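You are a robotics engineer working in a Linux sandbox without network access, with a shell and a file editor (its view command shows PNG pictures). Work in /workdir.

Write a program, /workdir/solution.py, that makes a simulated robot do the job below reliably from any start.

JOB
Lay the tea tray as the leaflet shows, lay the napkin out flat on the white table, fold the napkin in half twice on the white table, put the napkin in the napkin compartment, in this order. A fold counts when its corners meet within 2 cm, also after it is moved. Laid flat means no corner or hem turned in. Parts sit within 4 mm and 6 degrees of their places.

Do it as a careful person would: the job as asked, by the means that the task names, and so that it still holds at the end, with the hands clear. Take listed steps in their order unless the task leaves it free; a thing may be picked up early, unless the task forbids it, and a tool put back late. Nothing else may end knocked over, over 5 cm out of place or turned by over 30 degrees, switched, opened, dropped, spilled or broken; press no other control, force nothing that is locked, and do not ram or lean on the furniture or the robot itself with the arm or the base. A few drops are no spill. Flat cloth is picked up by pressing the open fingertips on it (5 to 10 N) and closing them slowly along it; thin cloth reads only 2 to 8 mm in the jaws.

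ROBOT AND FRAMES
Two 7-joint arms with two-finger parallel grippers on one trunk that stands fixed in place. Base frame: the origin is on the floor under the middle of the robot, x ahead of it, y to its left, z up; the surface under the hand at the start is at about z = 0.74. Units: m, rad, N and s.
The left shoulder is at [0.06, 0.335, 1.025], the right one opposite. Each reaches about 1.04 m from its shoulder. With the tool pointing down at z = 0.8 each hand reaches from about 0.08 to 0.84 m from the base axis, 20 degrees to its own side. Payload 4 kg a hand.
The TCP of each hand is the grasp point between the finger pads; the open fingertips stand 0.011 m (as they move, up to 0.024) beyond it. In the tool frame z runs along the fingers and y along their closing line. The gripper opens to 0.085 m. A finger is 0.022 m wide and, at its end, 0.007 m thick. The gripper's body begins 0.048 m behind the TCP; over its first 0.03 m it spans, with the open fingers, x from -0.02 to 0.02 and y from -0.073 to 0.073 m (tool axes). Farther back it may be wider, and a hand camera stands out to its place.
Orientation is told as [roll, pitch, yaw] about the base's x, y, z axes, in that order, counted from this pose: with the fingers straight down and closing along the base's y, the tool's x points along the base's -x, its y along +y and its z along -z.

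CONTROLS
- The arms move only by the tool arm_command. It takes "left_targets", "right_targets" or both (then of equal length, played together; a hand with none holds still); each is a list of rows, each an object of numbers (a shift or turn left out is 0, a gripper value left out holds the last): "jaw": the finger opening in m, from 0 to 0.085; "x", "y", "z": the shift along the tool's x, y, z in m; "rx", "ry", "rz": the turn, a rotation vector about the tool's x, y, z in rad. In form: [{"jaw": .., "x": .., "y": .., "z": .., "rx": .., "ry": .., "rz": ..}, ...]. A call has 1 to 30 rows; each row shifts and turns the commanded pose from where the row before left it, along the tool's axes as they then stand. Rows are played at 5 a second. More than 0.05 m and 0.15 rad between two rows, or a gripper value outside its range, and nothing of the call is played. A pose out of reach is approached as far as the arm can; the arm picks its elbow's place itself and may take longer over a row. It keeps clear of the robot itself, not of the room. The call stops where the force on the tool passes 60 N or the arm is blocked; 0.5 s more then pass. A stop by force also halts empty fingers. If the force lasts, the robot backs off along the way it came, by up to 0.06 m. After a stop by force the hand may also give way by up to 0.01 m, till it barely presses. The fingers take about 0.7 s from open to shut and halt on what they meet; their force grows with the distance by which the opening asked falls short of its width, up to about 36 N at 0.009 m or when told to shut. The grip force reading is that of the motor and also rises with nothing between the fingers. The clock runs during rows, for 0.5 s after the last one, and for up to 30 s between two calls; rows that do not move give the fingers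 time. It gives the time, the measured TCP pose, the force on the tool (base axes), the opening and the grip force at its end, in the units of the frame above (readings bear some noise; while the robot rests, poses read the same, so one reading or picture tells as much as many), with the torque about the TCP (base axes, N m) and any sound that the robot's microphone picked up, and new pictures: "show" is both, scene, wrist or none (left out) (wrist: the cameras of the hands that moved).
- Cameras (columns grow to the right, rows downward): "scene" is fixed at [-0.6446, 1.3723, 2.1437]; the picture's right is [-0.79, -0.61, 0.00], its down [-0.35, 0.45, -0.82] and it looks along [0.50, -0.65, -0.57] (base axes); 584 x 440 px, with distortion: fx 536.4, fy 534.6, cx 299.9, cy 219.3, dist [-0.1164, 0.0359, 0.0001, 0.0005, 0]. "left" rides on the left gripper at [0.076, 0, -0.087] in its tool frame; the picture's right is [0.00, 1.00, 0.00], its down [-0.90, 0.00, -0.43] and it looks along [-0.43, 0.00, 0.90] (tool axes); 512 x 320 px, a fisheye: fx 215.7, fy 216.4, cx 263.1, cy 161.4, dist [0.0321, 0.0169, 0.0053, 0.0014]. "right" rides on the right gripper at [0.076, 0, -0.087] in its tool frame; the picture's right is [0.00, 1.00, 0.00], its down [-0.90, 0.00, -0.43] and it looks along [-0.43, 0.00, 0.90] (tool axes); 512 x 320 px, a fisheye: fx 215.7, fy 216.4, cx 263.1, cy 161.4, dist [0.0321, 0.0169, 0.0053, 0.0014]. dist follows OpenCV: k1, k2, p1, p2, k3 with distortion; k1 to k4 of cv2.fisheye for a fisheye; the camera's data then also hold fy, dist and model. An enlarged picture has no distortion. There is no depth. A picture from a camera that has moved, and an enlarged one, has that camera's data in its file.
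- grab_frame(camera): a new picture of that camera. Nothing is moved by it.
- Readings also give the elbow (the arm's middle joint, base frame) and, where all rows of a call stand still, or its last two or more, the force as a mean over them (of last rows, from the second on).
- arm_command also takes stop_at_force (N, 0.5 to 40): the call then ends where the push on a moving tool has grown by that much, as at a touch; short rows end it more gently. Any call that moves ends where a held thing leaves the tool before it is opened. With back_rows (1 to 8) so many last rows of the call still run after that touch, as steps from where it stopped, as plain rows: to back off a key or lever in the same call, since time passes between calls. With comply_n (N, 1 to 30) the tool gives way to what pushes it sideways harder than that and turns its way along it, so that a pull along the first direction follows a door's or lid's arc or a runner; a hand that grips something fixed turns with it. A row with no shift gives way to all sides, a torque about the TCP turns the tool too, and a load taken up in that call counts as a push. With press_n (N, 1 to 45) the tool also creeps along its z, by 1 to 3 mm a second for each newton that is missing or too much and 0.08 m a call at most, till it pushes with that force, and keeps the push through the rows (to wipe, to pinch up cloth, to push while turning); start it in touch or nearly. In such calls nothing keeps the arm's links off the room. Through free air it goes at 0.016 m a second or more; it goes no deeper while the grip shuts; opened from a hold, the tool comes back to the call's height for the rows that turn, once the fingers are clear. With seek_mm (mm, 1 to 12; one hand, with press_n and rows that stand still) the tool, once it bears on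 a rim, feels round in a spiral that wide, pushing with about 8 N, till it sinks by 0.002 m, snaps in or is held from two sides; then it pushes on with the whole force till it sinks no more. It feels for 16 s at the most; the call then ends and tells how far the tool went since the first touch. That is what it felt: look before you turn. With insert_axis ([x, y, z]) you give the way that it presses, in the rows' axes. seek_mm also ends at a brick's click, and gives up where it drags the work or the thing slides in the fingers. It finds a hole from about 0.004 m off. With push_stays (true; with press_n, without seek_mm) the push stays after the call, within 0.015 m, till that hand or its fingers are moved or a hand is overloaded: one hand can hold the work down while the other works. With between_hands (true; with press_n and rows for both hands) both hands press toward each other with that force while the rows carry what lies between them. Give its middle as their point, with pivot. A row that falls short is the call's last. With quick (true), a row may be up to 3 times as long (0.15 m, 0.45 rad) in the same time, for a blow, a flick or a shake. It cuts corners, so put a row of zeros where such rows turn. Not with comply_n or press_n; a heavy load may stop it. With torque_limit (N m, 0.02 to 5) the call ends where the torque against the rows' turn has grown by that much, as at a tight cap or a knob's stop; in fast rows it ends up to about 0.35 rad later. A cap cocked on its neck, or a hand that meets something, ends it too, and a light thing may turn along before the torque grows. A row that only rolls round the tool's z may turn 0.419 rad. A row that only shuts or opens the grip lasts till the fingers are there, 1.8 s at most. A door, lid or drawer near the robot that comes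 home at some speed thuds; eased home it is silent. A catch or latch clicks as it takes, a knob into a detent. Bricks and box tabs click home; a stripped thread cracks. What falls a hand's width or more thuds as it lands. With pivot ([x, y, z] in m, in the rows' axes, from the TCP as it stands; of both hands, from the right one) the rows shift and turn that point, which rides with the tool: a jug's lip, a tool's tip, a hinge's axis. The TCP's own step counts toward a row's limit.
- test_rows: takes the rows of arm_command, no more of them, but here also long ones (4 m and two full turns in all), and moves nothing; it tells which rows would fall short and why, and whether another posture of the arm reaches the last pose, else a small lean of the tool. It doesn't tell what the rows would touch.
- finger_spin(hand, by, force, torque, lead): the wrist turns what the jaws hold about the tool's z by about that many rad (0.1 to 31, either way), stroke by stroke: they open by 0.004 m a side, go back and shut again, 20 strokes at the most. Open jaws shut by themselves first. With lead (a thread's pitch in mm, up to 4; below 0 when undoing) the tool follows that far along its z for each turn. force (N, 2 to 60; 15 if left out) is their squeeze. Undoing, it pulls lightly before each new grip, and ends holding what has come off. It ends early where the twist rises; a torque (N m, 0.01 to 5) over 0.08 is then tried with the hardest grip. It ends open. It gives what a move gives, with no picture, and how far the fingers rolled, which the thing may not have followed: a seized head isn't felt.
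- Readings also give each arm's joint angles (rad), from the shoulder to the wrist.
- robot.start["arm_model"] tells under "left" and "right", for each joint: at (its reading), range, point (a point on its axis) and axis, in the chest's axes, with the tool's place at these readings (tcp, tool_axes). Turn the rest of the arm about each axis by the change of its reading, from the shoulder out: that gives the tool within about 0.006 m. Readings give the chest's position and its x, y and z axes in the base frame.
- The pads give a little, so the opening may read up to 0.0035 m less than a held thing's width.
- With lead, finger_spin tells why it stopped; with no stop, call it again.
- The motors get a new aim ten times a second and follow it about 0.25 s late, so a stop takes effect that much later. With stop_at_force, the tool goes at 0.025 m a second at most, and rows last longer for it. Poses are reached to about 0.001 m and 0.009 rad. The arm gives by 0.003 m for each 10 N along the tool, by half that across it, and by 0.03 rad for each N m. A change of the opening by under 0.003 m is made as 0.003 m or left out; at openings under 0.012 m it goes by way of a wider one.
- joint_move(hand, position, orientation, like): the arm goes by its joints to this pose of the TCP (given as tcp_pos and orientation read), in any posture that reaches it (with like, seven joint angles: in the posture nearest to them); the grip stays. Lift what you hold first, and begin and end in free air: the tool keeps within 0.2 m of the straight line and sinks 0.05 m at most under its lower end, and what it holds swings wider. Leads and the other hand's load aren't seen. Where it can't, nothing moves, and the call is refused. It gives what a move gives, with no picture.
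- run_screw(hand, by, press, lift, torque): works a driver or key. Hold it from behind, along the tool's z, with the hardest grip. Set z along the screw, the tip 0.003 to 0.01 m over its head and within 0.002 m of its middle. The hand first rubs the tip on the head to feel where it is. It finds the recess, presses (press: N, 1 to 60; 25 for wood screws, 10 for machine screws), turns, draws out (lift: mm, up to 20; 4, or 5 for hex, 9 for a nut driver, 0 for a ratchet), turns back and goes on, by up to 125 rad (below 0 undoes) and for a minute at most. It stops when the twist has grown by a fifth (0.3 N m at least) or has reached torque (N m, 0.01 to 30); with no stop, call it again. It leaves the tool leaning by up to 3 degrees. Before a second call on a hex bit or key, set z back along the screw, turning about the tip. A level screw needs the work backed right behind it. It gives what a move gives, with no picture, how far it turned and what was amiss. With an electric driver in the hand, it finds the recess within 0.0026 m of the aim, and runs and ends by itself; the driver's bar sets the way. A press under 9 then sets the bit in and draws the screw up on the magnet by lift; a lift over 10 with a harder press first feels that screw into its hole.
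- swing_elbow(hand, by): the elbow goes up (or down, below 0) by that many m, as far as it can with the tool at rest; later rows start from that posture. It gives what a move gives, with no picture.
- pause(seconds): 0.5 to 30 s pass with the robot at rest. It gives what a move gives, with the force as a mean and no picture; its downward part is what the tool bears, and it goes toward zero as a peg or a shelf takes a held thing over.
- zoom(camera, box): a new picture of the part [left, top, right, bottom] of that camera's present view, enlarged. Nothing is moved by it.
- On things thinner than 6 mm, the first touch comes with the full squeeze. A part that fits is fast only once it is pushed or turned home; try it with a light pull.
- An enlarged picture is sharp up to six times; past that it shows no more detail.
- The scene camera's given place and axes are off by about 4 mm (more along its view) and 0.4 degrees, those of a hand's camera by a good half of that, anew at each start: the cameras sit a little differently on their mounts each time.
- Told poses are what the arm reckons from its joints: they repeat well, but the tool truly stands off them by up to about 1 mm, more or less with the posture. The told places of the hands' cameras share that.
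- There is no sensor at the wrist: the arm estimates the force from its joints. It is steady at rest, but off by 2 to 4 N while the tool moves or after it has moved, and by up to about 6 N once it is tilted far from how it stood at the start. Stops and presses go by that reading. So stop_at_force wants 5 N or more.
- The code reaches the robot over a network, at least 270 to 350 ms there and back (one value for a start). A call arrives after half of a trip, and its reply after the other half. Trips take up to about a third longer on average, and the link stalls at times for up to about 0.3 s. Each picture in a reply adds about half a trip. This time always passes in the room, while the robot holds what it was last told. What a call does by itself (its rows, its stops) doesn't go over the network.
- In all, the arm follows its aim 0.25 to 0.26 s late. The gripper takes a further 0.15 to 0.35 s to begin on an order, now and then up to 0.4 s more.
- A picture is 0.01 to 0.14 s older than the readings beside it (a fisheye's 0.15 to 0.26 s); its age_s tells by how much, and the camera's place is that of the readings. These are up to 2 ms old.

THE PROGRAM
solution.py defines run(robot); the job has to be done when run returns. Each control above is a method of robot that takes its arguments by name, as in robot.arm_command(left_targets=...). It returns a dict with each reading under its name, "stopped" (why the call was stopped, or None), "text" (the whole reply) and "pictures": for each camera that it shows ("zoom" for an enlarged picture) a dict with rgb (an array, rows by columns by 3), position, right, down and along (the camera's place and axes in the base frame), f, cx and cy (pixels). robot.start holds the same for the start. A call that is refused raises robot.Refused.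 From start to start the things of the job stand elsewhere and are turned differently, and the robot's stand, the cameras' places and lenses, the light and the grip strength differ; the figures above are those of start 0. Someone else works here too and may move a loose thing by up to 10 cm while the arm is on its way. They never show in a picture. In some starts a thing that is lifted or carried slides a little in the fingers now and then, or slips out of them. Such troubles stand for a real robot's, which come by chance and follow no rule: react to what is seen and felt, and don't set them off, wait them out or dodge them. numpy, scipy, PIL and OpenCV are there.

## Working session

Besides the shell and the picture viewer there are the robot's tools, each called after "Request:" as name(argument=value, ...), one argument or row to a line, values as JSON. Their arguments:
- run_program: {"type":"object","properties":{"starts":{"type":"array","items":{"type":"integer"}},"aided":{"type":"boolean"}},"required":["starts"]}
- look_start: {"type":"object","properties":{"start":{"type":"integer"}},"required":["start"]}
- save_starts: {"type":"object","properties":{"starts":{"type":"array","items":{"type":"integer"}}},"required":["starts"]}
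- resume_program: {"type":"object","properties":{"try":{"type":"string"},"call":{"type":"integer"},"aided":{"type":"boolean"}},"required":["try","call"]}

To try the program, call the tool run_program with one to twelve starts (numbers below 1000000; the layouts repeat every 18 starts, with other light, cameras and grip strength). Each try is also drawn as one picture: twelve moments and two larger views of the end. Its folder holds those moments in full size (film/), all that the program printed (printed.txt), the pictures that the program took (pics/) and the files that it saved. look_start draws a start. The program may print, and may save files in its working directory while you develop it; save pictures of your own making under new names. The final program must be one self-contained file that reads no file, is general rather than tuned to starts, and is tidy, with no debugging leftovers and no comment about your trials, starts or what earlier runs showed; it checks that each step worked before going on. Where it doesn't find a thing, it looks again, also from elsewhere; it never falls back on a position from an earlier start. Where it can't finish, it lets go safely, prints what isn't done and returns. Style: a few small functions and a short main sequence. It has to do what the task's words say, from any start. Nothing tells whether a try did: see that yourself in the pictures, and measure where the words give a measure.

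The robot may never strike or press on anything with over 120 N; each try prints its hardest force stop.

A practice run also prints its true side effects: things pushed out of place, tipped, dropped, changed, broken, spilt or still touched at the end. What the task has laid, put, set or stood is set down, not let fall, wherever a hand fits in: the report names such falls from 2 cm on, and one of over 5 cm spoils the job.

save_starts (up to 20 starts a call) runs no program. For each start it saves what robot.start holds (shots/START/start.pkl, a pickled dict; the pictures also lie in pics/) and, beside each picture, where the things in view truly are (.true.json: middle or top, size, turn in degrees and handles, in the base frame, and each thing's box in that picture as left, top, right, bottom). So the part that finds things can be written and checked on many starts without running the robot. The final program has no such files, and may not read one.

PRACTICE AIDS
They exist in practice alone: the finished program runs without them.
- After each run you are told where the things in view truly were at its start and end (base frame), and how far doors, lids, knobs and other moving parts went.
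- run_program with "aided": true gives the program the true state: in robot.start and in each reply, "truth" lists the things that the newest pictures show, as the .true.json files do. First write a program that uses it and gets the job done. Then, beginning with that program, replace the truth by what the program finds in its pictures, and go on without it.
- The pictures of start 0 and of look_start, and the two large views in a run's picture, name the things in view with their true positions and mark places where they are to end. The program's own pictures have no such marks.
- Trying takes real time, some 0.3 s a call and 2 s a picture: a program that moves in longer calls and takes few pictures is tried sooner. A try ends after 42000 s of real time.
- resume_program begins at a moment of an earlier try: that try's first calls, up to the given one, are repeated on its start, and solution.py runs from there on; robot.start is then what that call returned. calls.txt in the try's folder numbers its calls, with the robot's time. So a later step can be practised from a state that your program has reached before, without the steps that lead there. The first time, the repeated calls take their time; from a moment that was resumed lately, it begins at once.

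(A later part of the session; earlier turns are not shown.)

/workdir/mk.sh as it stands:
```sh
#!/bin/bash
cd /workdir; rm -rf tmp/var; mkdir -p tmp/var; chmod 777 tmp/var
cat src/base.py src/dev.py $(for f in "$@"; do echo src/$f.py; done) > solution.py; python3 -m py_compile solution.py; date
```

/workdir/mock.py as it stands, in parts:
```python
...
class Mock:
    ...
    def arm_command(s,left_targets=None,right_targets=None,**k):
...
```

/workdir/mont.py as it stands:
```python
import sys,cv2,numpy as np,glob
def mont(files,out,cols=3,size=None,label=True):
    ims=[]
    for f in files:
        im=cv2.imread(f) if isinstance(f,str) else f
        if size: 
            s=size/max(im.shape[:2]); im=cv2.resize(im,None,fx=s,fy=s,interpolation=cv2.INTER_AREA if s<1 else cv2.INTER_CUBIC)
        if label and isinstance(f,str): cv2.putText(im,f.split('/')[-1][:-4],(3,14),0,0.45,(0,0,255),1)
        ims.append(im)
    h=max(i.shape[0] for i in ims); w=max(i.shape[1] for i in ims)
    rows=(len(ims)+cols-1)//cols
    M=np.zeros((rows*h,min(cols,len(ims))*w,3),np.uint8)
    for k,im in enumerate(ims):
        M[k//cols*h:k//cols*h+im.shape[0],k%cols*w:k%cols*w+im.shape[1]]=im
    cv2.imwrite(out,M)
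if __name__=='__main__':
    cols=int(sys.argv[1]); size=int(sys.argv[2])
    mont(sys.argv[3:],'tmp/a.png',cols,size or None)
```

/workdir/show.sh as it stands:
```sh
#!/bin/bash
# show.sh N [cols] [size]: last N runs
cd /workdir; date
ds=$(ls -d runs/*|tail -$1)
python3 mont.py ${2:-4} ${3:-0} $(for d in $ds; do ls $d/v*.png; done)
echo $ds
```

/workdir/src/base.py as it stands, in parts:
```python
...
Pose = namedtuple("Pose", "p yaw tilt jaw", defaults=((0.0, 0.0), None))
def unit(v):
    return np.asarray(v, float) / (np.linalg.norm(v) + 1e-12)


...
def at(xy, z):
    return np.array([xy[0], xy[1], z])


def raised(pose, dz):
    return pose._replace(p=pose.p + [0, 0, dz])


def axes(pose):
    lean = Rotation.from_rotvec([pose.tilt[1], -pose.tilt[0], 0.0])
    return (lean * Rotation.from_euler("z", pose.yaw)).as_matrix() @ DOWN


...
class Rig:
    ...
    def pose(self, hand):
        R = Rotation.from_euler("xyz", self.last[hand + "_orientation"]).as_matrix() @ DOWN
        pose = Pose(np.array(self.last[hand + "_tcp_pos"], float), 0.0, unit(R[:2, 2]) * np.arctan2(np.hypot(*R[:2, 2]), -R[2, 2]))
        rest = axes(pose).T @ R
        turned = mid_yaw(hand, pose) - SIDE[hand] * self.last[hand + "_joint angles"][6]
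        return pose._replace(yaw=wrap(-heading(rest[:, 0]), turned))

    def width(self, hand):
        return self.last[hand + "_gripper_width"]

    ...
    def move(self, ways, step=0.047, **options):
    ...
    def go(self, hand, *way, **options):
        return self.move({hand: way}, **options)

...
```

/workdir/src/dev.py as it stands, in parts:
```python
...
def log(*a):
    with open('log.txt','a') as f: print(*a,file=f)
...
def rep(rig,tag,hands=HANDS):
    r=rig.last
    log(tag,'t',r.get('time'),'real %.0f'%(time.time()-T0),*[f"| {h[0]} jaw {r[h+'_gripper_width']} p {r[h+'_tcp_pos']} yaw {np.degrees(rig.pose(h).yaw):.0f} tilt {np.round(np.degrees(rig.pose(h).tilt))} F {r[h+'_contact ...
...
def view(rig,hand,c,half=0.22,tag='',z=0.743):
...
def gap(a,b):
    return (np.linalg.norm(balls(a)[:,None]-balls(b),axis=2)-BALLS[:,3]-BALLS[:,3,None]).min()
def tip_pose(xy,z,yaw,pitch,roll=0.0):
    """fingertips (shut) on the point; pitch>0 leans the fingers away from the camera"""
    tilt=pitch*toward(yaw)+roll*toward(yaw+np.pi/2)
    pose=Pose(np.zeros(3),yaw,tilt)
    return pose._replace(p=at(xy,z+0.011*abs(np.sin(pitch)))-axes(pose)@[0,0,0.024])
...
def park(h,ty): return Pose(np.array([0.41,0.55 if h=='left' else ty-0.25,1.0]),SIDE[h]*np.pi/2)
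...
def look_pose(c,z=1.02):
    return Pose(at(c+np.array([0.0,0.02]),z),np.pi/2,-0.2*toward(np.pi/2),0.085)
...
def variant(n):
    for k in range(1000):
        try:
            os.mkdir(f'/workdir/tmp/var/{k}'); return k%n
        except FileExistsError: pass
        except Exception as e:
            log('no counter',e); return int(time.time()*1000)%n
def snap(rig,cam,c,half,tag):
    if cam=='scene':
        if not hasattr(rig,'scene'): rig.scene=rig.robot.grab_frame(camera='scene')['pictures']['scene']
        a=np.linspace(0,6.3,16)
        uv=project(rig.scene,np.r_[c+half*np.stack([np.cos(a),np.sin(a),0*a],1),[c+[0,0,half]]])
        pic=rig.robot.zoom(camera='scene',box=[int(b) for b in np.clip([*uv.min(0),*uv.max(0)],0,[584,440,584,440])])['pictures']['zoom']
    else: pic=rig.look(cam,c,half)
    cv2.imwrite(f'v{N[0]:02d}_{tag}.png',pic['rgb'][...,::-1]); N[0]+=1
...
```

Request:
resume_program(
  try="014_start12",
  call=22,
)

```text
start 12: the program ran to its end; ended at 91 s after 7 calls; force stops 0; side effects: tt napkin is still touched; picture: runs/015_start12/film.png
truly, at the start (base frame, m): coaster middle [0.543, -0.565, 0.748], turned -109.0 degrees; teacup middle [0.568, -0.47, 0.773], turned 114.0 degrees; teacup cover middle [0.372, -0.51, 0.753], turned 176.0 degrees; sugar pot middle [0.716, -0.43, 0.761], turned 135.0 degrees; sugar pot lid middle [0.648, -0.561, 0.753], turned 82.0 degrees; creamer middle [0.4, -0.396, 0.766], turned -74.0 degrees; napkin middle [0.49, 0.098, 0.764], its own corners [[0.541, 0.122, 0.741], [0.493, 0.183, 0.76], [0.429, 0.166, 0.743], [0.544, 0.082, 0.757]], 21% lying open; white table top [0.645, -0.03, 0.74], turned 90.0 degrees; napkin compartment top [0.445, -0.23, 0.746],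 turned -90.0 degrees; tea tray middle [0.505, -0.23, 0.749], turned -90.0 degrees; leaflet middle [0.842, -0.164, 0.873], turned -93.0 degrees
truly, at the end (base frame, m): teacup cover middle [0.372, -0.51, 0.753], turned 176.0 degrees; creamer middle [0.4, -0.396, 0.766], turned -74.0 degrees; napkin middle [0.522, 0.087, 0.752], its own corners [[0.463, -0.02, 0.76], [0.458, 0.185, 0.741], [0.455, 0.211, 0.741], [0.468, -0.017, 0.756]], 42% lying open; white table top [0.645, -0.03, 0.74], turned 90.0 degrees; napkin compartment top [0.445, -0.23, 0.746], turned -90.0 degrees; tea tray middle [0.505, -0.23, 0.749], turned -90.0 degrees; leaflet middle [0.842, -0.164, 0.873], turned -93.0 degrees
```

Request:
resume_program(
  try="014_start12",
  call=22,
)

```text
start 12: the program ran to its end; ended at 93 s after 7 calls; force stops 0; side effects: tt napkin is still touched; picture: runs/016_start12/film.png
truly, at the start (base frame, m): coaster middle [0.543, -0.565, 0.748], turned -109.0 degrees; teacup middle [0.568, -0.47, 0.773], turned 114.0 degrees; teacup cover middle [0.372, -0.51, 0.753], turned 176.0 degrees; sugar pot middle [0.716, -0.43, 0.761], turned 135.0 degrees; sugar pot lid middle [0.648, -0.561, 0.753], turned 82.0 degrees; creamer middle [0.4, -0.396, 0.766], turned -74.0 degrees; napkin middle [0.49, 0.098, 0.764], its own corners [[0.541, 0.122, 0.741], [0.493, 0.183, 0.76], [0.429, 0.166, 0.743], [0.544, 0.082, 0.757]], 21% lying open; white table top [0.645, -0.03, 0.74], turned 90.0 degrees; napkin compartment top [0.445, -0.23, 0.746], turned -90.0 degrees; tea tray middle [0.505, -0.23, 0.749], turned -90.0 degrees; leaflet middle [0.842, -0.164, 0.873], turned -93.0 degrees
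truly, at the end (base frame, m): coaster middle [0.543, -0.565, 0.748], turned -109.0 degrees; teacup middle [0.568, -0.47, 0.773], turned 114.0 degrees; teacup cover middle [0.372, -0.51, 0.753], turned 176.0 degrees; sugar pot middle [0.716, -0.43, 0.761], turned 135.0 degrees; sugar pot lid middle [0.648, -0.561, 0.753], turned 82.0 degrees; creamer middle [0.4, -0.396, 0.766], turned -74.0 degrees; napkin middle [0.523, 0.079, 0.753], its own corners [[0.465, -0.021, 0.766], [0.498, 0.193, 0.743], [0.459, 0.209, 0.741], [0.468, -0.045, 0.741]], 44% lying open; white table top [0.645, -0.03, 0.74], turned 90.0 degrees; napkin compartment top [0.445, -0.23, 0.746], turned -90.0 degrees; tea tray middle [0.505, -0.23, 0.749], turned -90.0 degrees; leaflet middle [0.842, -0.164, 0.873], turned -93.0 degrees
```

```bash
cd /workdir; for d in $(ls -d runs/*|tail -2); do cat $d/log.txt | cut -c1-260; done; ./show.sh 2 4 500
```

```text
variant 0
pressed t 82.6 real 110 | l jaw 0.0408 p [0.4783, 0.1646, 0.7642] yaw 180 tilt [0. 0.] F [-3.6, 3.0, 21.2] | r jaw 0.0716 p [0.4826, -0.0111, 0.7574] yaw -180 tilt [ 0. -0.] F [-2.3, -1.1, 19.0]
pinched None t 89.1 real 164 | l jaw 0.0016 p [0.4818, 0.1589, 0.7661] yaw 180 tilt [ 0. -1.] F [0.2, -5.3, 21.5] | r jaw 0.0032 p [0.4849, -0.0087, 0.7658] yaw -180 tilt [1. 1.] F [-1.9, 0.4, 20.0]
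  SHORT left 0.0136 [0.48, 0.672, 0.152, 1.829, -0.164, 0.654, -0.23] []
  SHORT right 0.0143 [0.674, 0.799, 0.045, 1.529, -0.047, 0.815, -0.607] []
  lifted [0.0016, 0.0032]
variant 1
pressed t 82.6 real 20 | l jaw 0.04 p [0.4781, 0.1649, 0.7645] yaw 180 tilt [-0.  0.] F [-0.5, 2.5, 7.8] | r jaw 0.0703 p [0.4812, -0.0127, 0.758] yaw -180 tilt [ 0. -0.] F [-0.6, -1.2, 7.3]
pinched None t 90.3 real 83 | l jaw 0.0016 p [0.479, 0.1635, 0.7658] yaw 180 tilt [ 0. -0.] F [1.3, 0.0, 7.7] | r jaw 0.0092 p [0.4825, -0.0113, 0.766] yaw -180 tilt [0. 0.] F [0.8, 1.3, 7.9]
  lifted [0.0016, 0.0089]
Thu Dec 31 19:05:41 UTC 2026
runs/015_start12 runs/016_start12
```

View /workdir/tmp/a.png

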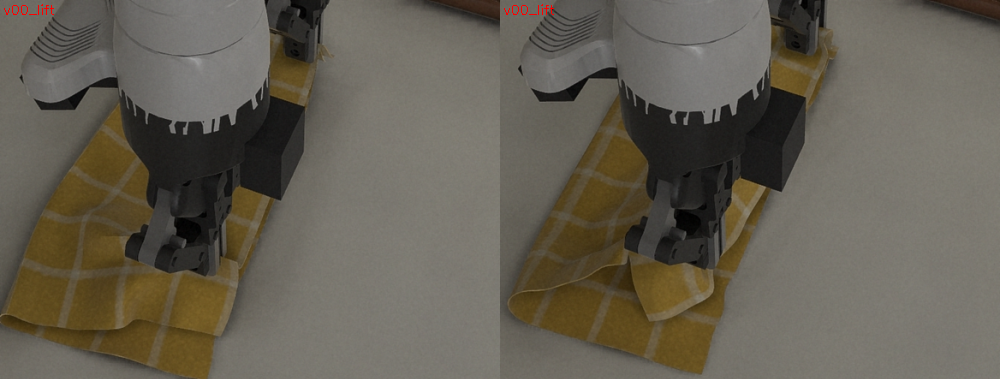

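```bash
cd /workdir; cat >> src/dev.py <<'EOF'
def tip_drop(w): return 0.057*(1-np.sqrt(1-max(0,w/2/0.057-0.1)**2))
def pinch3(rig,G,jaw,press,k=8):
    G={h:g._replace(p=g.p+axes(g)[:,2]*tip_drop(jaw)) for h,g in G.items()}
    rig.move({h:[raised(g,0.05)._replace(jaw=jaw),raised(g,0.012),raised(g,0.001)] for h,g in G.items()})
    J=np.linspace(jaw,0,k+1)
    rig.last=rig.robot.arm_command(**{h+'_targets':[{'z':0.0001}]*6+[{'jaw':float(j),'z':0.0001} for j in J[1:]]+[{'z':0.0001}]*2 for h in G},press_n=press)
    rep(rig,'pinched '+str(rig.last['stopped']),G)
def unpinch(rig,P,jaw):
    rig.move({h:[raised(p,0.004)] for h,p in P.items()})
    rig.last=rig.robot.arm_command(**{h+'_targets':[{'z':0.0001}]*3+[{'jaw':float(j),'z':0.0001} for j in np.linspace(0.015,jaw,6)]+[{'z':0.0001}]*2 for h in P},press_n=5)
    rig.move({h:[raised(p,0.07)] for h,p in P.items()})
EOF
cat > src/e9.py <<'EOF'
def run(robot):
    rig = Rig(robot)
    rig.move({'left':[Pose(np.array([0.5,0.08,0.9]),np.pi*0)]})
    for k,(press,jaw,pitch) in enumerate([(20,.07,0),(20,.05,0),(12,.07,0),(35,.05,0),(12,.05,0.35),(7,.08,0)]):
        log('TEST',press,jaw,pitch)
        G={'left':tip_pose([0.482,0.08+0.01*(k%3-1)],0.744,0,pitch)}
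        pinch3(rig,G,jaw,press)
        P={'left':rig.pose('left')}
        rig.move({'left':[raised(P['left'],0.035)]})
        log('  lifted',rig.width('left'))
        snap(rig,'left',P['left'].p-[0.01,0,0.02],0.05,f'lift{k}')
        unpinch(rig,P,jaw)
        snap(rig,'left',P['left'].p-[0.0,0,0.02],0.09,f'after{k}')
EOF
./mk.sh e9
```

```text
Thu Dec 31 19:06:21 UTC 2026
```

Request:
resume_program(
  try="014_start12",
  call=22,
)

```text
start 12: the program ran to its end; ended at 224 s after 49 calls; force stops 0; side effects: none; picture: runs/017_start12/film.png
truly, at the start (base frame, m): coaster middle [0.543, -0.565, 0.748], turned -109.0 degrees; teacup middle [0.568, -0.47, 0.773], turned 114.0 degrees; teacup cover middle [0.372, -0.51, 0.753], turned 176.0 degrees; sugar pot middle [0.716, -0.43, 0.761], turned 135.0 degrees; sugar pot lid middle [0.648, -0.561, 0.753], turned 82.0 degrees; creamer middle [0.4, -0.396, 0.766], turned -74.0 degrees; napkin middle [0.49, 0.098, 0.764], its own corners [[0.541, 0.122, 0.741], [0.493, 0.183, 0.76], [0.429, 0.166, 0.743], [0.544, 0.082, 0.757]], 21% lying open; white table top [0.645, -0.03, 0.74], turned 90.0 degrees; napkin compartment top [0.445, -0.23, 0.746], turned -90.0 degrees; tea tray middle [0.505, -0.23, 0.749], turned -90.0 degrees; leaflet middle [0.842, -0.164, 0.873], turned -93.0 degrees
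truly, at the end (base frame, m): coaster middle [0.543, -0.565, 0.748], turned -109.0 degrees; teacup middle [0.568, -0.47, 0.773], turned 114.0 degrees; teacup cover middle [0.372, -0.51, 0.753], turned 176.0 degrees; sugar pot middle [0.716, -0.43, 0.761], turned 135.0 degrees; sugar pot lid middle [0.648, -0.561, 0.753], turned 82.0 degrees; creamer middle [0.4, -0.396, 0.766], turned -74.0 degrees; napkin middle [0.523, 0.079, 0.748], its own corners [[0.415, 0.04, 0.741], [0.466, 0.126, 0.743], [0.443, 0.119, 0.741], [0.437, 0.029, 0.741]], 36% lying open; white table top [0.645, -0.03, 0.74], turned 90.0 degrees; napkin compartment top [0.445, -0.23, 0.746], turned -90.0 degrees; tea tray middle [0.505, -0.23, 0.749], turned -90.0 degrees; leaflet middle [0.842, -0.164, 0.873], turned -93.0 degrees
```

```bash
cd /workdir; for d in $(ls -d runs/*|tail -1); do cat $d/log.txt | cut -c1-260; done; ./show.sh 1 6 260
```

```text
TEST 20 0.07 0
pinched None t 89.3 real 59 | l jaw 0.0029 p [0.4857, 0.0675, 0.7657] yaw 0 tilt [ 1. -1.] F [1.2, 2.3, 20.2]
  SHORT left 0.0119 [0.25, 0.815, -0.492, 1.651, 0.501, 0.803, 2.173] []
  lifted 0.0029
TEST 20 0.05 0
pinched None t 111.0 real 228 | l jaw 0.0056 p [0.4847, 0.0786, 0.7657] yaw 0 tilt [0. 0.] F [1.1, 1.4, 20.0]
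  SHORT left 0.0117 [0.211, 0.817, -0.518, 1.663, 0.518, 0.806, 2.18] []
  lifted 0.0029
TEST 12 0.07 0
pinched None t 127.1 real 333 | l jaw 0.0036 p [0.4831, 0.088, 0.766] yaw -0 tilt [0. 0.] F [-0.3, -0.3, 12.9]
  lifted 0.0032
TEST 35 0.05 0
pinched None t 175.6 real 843 | l jaw 0.0451 p [0.4873, 0.0663, 0.7554] yaw 0 tilt [ 1. -0.] F [-0.3, 1.0, 35.4]
STOPPED stopped in row 1 (left hand): the held thing left the tool; the commanded pose is now the measured one
  lifted 0.0276
  SHORT left 0.0098 [0.239, 0.866, -0.522, 1.655, 0.593, 0.764, 2.098] []
TEST 12 0.05 0.35
pinched None t 197.0 real 971 | l jaw 0.0053 p [0.4795, 0.0789, 0.7678] yaw 0 tilt [21.  0.] F [0.9, 2.1, 12.9]
  lifted 0.0029
TEST 7 0.08 0
pinched None t 215.0 real 1091 | l jaw 0.0036 p [0.4837, 0.0896, 0.7657] yaw -0 tilt [ 0. -0.] F [0.2, 1.8, 7.6]
  lifted 0.0032
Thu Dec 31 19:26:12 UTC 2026
runs/017_start12
```

View /workdir/tmp/a.png

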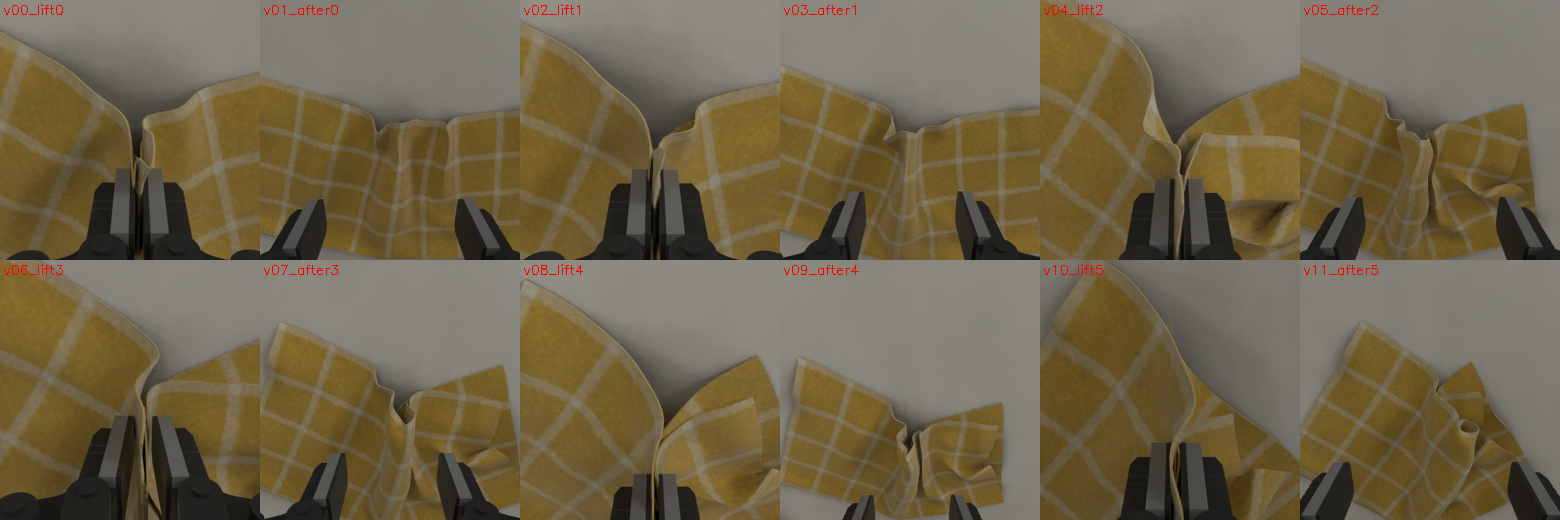

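```bash
cd /workdir
cat > src/e10.py <<'EOF'
def drape2(rig,G,hang,way,back=0.0,end=0.012,jaw=0.04):
    def P(h,s,z): return G[h]._replace(p=G[h].p+at(way*(s-back),z))
    rig.move({h:[raised(G[h],0.02),P(h,0,hang+0.01)] for h in G})
    rep(rig,'hung',G); snap(rig,'scene',at(G['left'].p,0.8),0.17,'hung')
    rig.move({h:[P(h,0.02,hang),P(h,hang*1.2,0.03),P(h,hang*1.2+0.02,end)] for h in G},step=0.03)
    rep(rig,'laid',G)
    rig.move({h:[P(h,hang*1.2+0.02,end)._replace(jaw=jaw),P(h,hang*1.2+0.025,end),P(h,hang*1.2+0.045,0.07)] for h in G})
def run(robot):
    rig = Rig(robot)
    G={'left':tip_pose([0.588,0.078],0.743,np.pi,0.05),'right':tip_pose([0.481,0.076],0.743,0,0.35)}
    log(gap(G['left'],G['right']))
    rig.move({'left':[raised(G['left'],0.2)._replace(p=G['left'].p+[0.02,0.1,0.15])],'right':[raised(G['right'],0.15)._replace(p=G['right'].p+[-0.02,-0.15,0.15])]})
    pinch3(rig,G,0.065,18)
    drape2(rig,G,0.11,np.array([0,-1.0]),back=0.09)
    c=np.array([0.53,0.07])
    rig.move({'left':[look_pose(c,0.95)._replace(yaw=np.pi,tilt=np.array([0.2,0]))],'right':[park('right',-0.03)]})
    view(rig,'left',c,0.12,'fold2')
    rep(rig,'end')
EOF
./mk.sh e10
```

```text
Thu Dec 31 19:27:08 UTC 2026
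```

Request:
resume_program(
  try="014_start12",
  call=22,
  aided=true,
)

```text
start 12: the program ran to its end; ended at 104 s after 10 calls; force stops 0; side effects: none; picture: runs/018_start12/film.png
truly, at the start (base frame, m): coaster middle [0.543, -0.565, 0.748], turned -109.0 degrees; teacup middle [0.568, -0.47, 0.773], turned 114.0 degrees; teacup cover middle [0.372, -0.51, 0.753], turned 176.0 degrees; sugar pot middle [0.716, -0.43, 0.761], turned 135.0 degrees; sugar pot lid middle [0.648, -0.561, 0.753], turned 82.0 degrees; creamer middle [0.4, -0.396, 0.766], turned -74.0 degrees; napkin middle [0.49, 0.098, 0.764], its own corners [[0.541, 0.122, 0.741], [0.493, 0.183, 0.76], [0.429, 0.166, 0.743], [0.544, 0.082, 0.757]], 21% lying open; white table top [0.645, -0.03, 0.74], turned 90.0 degrees; napkin compartment top [0.445, -0.23, 0.746], turned -90.0 degrees; tea tray middle [0.505, -0.23, 0.749], turned -90.0 degrees; leaflet middle [0.842, -0.164, 0.873], turned -93.0 degrees
truly, at the end (base frame, m): coaster middle [0.543, -0.565, 0.748], turned -109.0 degrees; teacup middle [0.568, -0.47, 0.773], turned 114.0 degrees; teacup cover middle [0.372, -0.51, 0.753], turned 176.0 degrees; sugar pot middle [0.716, -0.43, 0.761], turned 135.0 degrees; sugar pot lid middle [0.648, -0.561, 0.753], turned 82.0 degrees; creamer middle [0.4, -0.396, 0.766], turned -74.0 degrees; napkin middle [0.528, 0.052, 0.744], its own corners [[0.462, 0.106, 0.741], [0.462, 0.12, 0.742], [0.456, 0.117, 0.741], [0.469, 0.113, 0.741]], 27% lying open; white table top [0.645, -0.03, 0.74], turned 90.0 degrees; napkin compartment top [0.445, -0.23, 0.746], turned -90.0 degrees; tea tray middle [0.505, -0.23, 0.749], turned -90.0 degrees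; leaflet middle [0.842, -0.164, 0.873], turned -93.0 degrees
```

```bash
cd /workdir; for d in $(ls -d runs/*|tail -1); do cat $d/log.txt | cut -c1-260; tail -1 $d/calls.txt; done; ./show.sh 1 6 450
```

```text
0.013548916801405783
pinched None t 92.8 real 107 | l jaw 0.0024 p [0.5926, 0.0771, 0.7658] yaw 180 tilt [-2. -0.] F [0.5, 2.8, 18.7] | r jaw 0.0029 p [0.4826, 0.0808, 0.7677] yaw -0 tilt [21.  1.] F [1.4, 1.5, 19.4]
  SHORT left 0.0139 [0.367, 0.766, 0.155, 1.29, -0.138, 1.162, -0.185] []
  SHORT right 0.0182 [0.82, 0.866, -0.396, 1.218, 0.705, 1.058, 1.737] []
hung t 94.6 real 123 | l jaw 0.0024 p [0.5859, 0.1682, 0.874] yaw 180 tilt [-4. -0.] F [0.2, 1.2, 0.4] | r jaw 0.0029 p [0.4712, 0.1624, 0.8715] yaw 0 tilt [19. -1.] F [1.5, 1.5, -0.1]
laid t 97.9 real 152 | l jaw 0.0024 p [0.5907, 0.0156, 0.7798] yaw 180 tilt [-3.  0.] F [-3.0, 1.3, 0.6] | r jaw 0.0029 p [0.474, 0.0144, 0.7826] yaw -0 tilt [20.  0.] F [2.9, 1.3, 0.2]
  VIEW 1 fold2 [[0.462, 0.106, 0.741], [0.462, 0.12, 0.742], [0.456, 0.117, 0.741], [0.469, 0.113, 0.741]] 0.27 top 0.765
end t 103.0 real 168 | l jaw 0.0852 p [0.53, 0.0898, 0.9505] yaw 180 tilt [12.  0.] F [0.5, -0.6, 0.8] | r jaw 0.0408 p [0.4108, -0.2801, 1.0012] yaw -90 tilt [-0. -0.] F [0.8, 0.7, -0.9]
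32 103.4 s zoom
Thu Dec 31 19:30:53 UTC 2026
runs/018_start12
```

View /workdir/tmp/a.png

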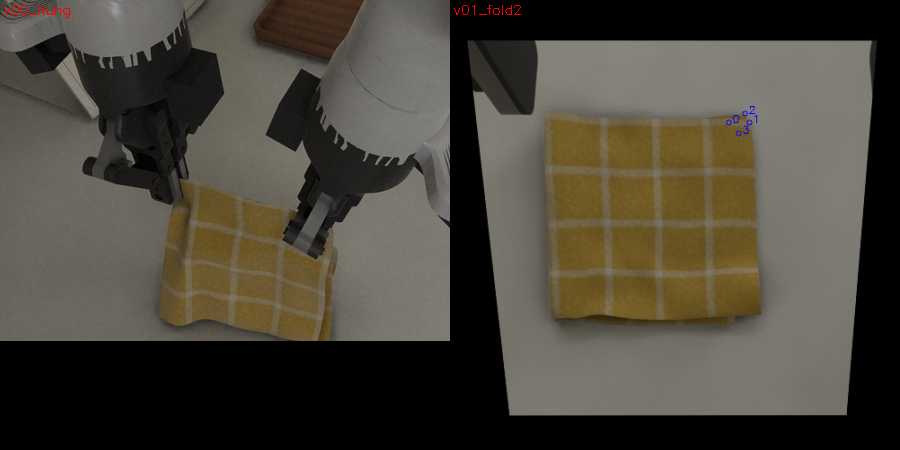

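```bash
cd /workdir
cat > src/e11.py <<'EOF'
def run(robot):
    rig = Rig(robot)
    v=variant(2); log('variant',v)
    goal=np.array([0.445,-0.23]); c=np.array([0.53,0.049])
    if v==0:
        way=unit([1,-1]); r=0.066; g=tip_pose(c+way*r,0.748,-np.pi*5/4,0); jaw=0.05; hang=0.155
    else:
        way=unit([0,-1]); r=0.04; g=tip_pose(c+way*r,0.748,-np.pi,0); jaw=0.06; hang=0.11
    rig.move({'left':[park('left',0)],'right':[raised(g,0.15)]})
    pinch3(rig,{'right':g},jaw,15)
    rig.go('right',raised(rig.pose('right'),0.03))
    def P(s,z): return g._replace(p=at(goal+way*(r-s),0.771+z))
    rig.go('right',raised(g,hang+0.02),P(hang*1.15,hang+0.02))
    rep(rig,'hung',['right']); snap(rig,'scene',at(P(hang*1.15,0).p,0.8),0.17,'hung')
    rig.go('right',P(hang*1.1,hang),P(0.02,0.03),P(0,0.012),step=0.03)
    rig.go('right',P(0,0.012)._replace(jaw=0.04),P(-0.003,0.012),P(-0.01,0.08),P(0.05,0.17)._replace(jaw=0.085))
    view(rig,'right',goal,0.12,'in')
EOF
./mk.sh e11
```

```text
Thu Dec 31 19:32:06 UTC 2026
```

Request:
resume_program(
  try="018_start12",
  call=32,
  aided=true,
)

```text
start 12: the program ran to its end; ended at 135 s after 10 calls; force stops 0; side effects: none; picture: runs/019_start12/film.png
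truly, at the start (base frame, m): coaster middle [0.543, -0.565, 0.748], turned -109.0 degrees; teacup middle [0.568, -0.47, 0.773], turned 114.0 degrees; teacup cover middle [0.372, -0.51, 0.753], turned 176.0 degrees; sugar pot middle [0.716, -0.43, 0.761], turned 135.0 degrees; sugar pot lid middle [0.648, -0.561, 0.753], turned 82.0 degrees; creamer middle [0.4, -0.396, 0.766], turned -74.0 degrees; napkin middle [0.49, 0.098, 0.764], its own corners [[0.541, 0.122, 0.741], [0.493, 0.183, 0.76], [0.429, 0.166, 0.743], [0.544, 0.082, 0.757]], 21% lying open; white table top [0.645, -0.03, 0.74], turned 90.0 degrees; napkin compartment top [0.445, -0.23, 0.746], turned -90.0 degrees; tea tray middle [0.505, -0.23, 0.749], turned -90.0 degrees; leaflet middle [0.842, -0.164, 0.873], turned -93.0 degrees
truly, at the end (base frame, m): coaster middle [0.543, -0.565, 0.748], turned -109.0 degrees; teacup middle [0.568, -0.47, 0.773], turned 114.0 degrees; teacup cover middle [0.372, -0.51, 0.753], turned 176.0 degrees; sugar pot middle [0.716, -0.43, 0.761], turned 135.0 degrees; sugar pot lid middle [0.648, -0.561, 0.753], turned 82.0 degrees; creamer middle [0.4, -0.396, 0.766], turned -74.0 degrees; napkin middle [0.451, -0.227, 0.758], its own corners [[0.416, -0.152, 0.747], [0.407, -0.151, 0.749], [0.404, -0.148, 0.747], [0.416, -0.155, 0.748]], 19% lying open; white table top [0.645, -0.03, 0.74], turned 90.0 degrees; napkin compartment top [0.445, -0.23, 0.746], turned -90.0 degrees; tea tray middle [0.505, -0.23, 0.749], turned -90.0 degrees; leaflet middle [0.842, -0.164, 0.873], turned -93.0 degrees
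```

Request:
resume_program(
  try="018_start12",
  call=32,
  aided=true,
)

```text
start 12: the program ran to its end; ended at 130 s after 10 calls; force stops 0; side effects: none; picture: runs/020_start12/film.png
truly, at the start (base frame, m): coaster middle [0.543, -0.565, 0.748], turned -109.0 degrees; teacup middle [0.568, -0.47, 0.773], turned 114.0 degrees; teacup cover middle [0.372, -0.51, 0.753], turned 176.0 degrees; sugar pot middle [0.716, -0.43, 0.761], turned 135.0 degrees; sugar pot lid middle [0.648, -0.561, 0.753], turned 82.0 degrees; creamer middle [0.4, -0.396, 0.766], turned -74.0 degrees; napkin middle [0.49, 0.098, 0.764], its own corners [[0.541, 0.122, 0.741], [0.493, 0.183, 0.76], [0.429, 0.166, 0.743], [0.544, 0.082, 0.757]], 21% lying open; white table top [0.645, -0.03, 0.74], turned 90.0 degrees; napkin compartment top [0.445, -0.23, 0.746], turned -90.0 degrees; tea tray middle [0.505, -0.23, 0.749], turned -90.0 degrees; leaflet middle [0.842, -0.164, 0.873], turned -93.0 degrees
truly, at the end (base frame, m): coaster middle [0.543, -0.565, 0.748], turned -109.0 degrees; teacup middle [0.568, -0.47, 0.773], turned 114.0 degrees; teacup cover middle [0.372, -0.51, 0.753], turned 176.0 degrees; sugar pot middle [0.716, -0.43, 0.761], turned 135.0 degrees; sugar pot lid middle [0.648, -0.561, 0.753], turned 82.0 degrees; creamer middle [0.4, -0.396, 0.766], turned -74.0 degrees; napkin middle [0.442, -0.251, 0.753], its own corners [[0.378, -0.193, 0.747], [0.386, -0.182, 0.748], [0.371, -0.187, 0.747], [0.382, -0.193, 0.748]], 24% lying open; white table top [0.645, -0.03, 0.74], turned 90.0 degrees; napkin compartment top [0.445, -0.23, 0.746], turned -90.0 degrees; tea tray middle [0.505, -0.23, 0.749], turned -90.0 degrees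; leaflet middle [0.842, -0.164, 0.873], turned -93.0 degrees
```

```bash
cd /workdir; for d in $(ls -d runs/*|tail -2); do cat $d/log.txt | cut -c1-260; tail -1 $d/calls.txt; done; ./show.sh 2 4 400
```

```text
variant 0
pinched None t 121.0 real 266 | r jaw 0.0056 p [0.5795, 0.0044, 0.7658] yaw -225 tilt [0. 0.] F [-0.6, 0.8, 14.9]
  SHORT right 0.0128 [0.663, 0.974, 0.199, 1.175, -0.197, 1.007, -1.236] []
hung t 127.1 real 314 | r jaw 0.0029 p [0.3675, -0.15, 0.9468] yaw -225 tilt [-0. -0.] F [0.0, 0.8, -0.2]
  VIEW 1 in [[0.416, -0.152, 0.747], [0.407, -0.151, 0.749], [0.404, -0.148, 0.747], [0.416, -0.155, 0.748]] 0.19 top 0.786
42 134.9 s zoom
variant 1
pinched None t 119.6 real 112 | r jaw 0.0067 p [0.5326, 0.0128, 0.766] yaw -180 tilt [1. 1.] F [-1.1, 2.0, 16.3]
  SHORT right 0.0128 [0.668, 0.901, 0.086, 1.328, -0.082, 0.913, -0.562] []
hung t 123.4 real 149 | r jaw 0.0032 p [0.4451, -0.1427, 0.9017] yaw -180 tilt [0. 0.] F [2.4, 1.3, -1.0]
  VIEW 1 in [[0.378, -0.193, 0.747], [0.386, -0.182, 0.748], [0.371, -0.187, 0.747], [0.382, -0.193, 0.748]] 0.24 top 0.779
42 129.7 s zoom
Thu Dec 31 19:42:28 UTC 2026
runs/019_start12 runs/020_start12
```

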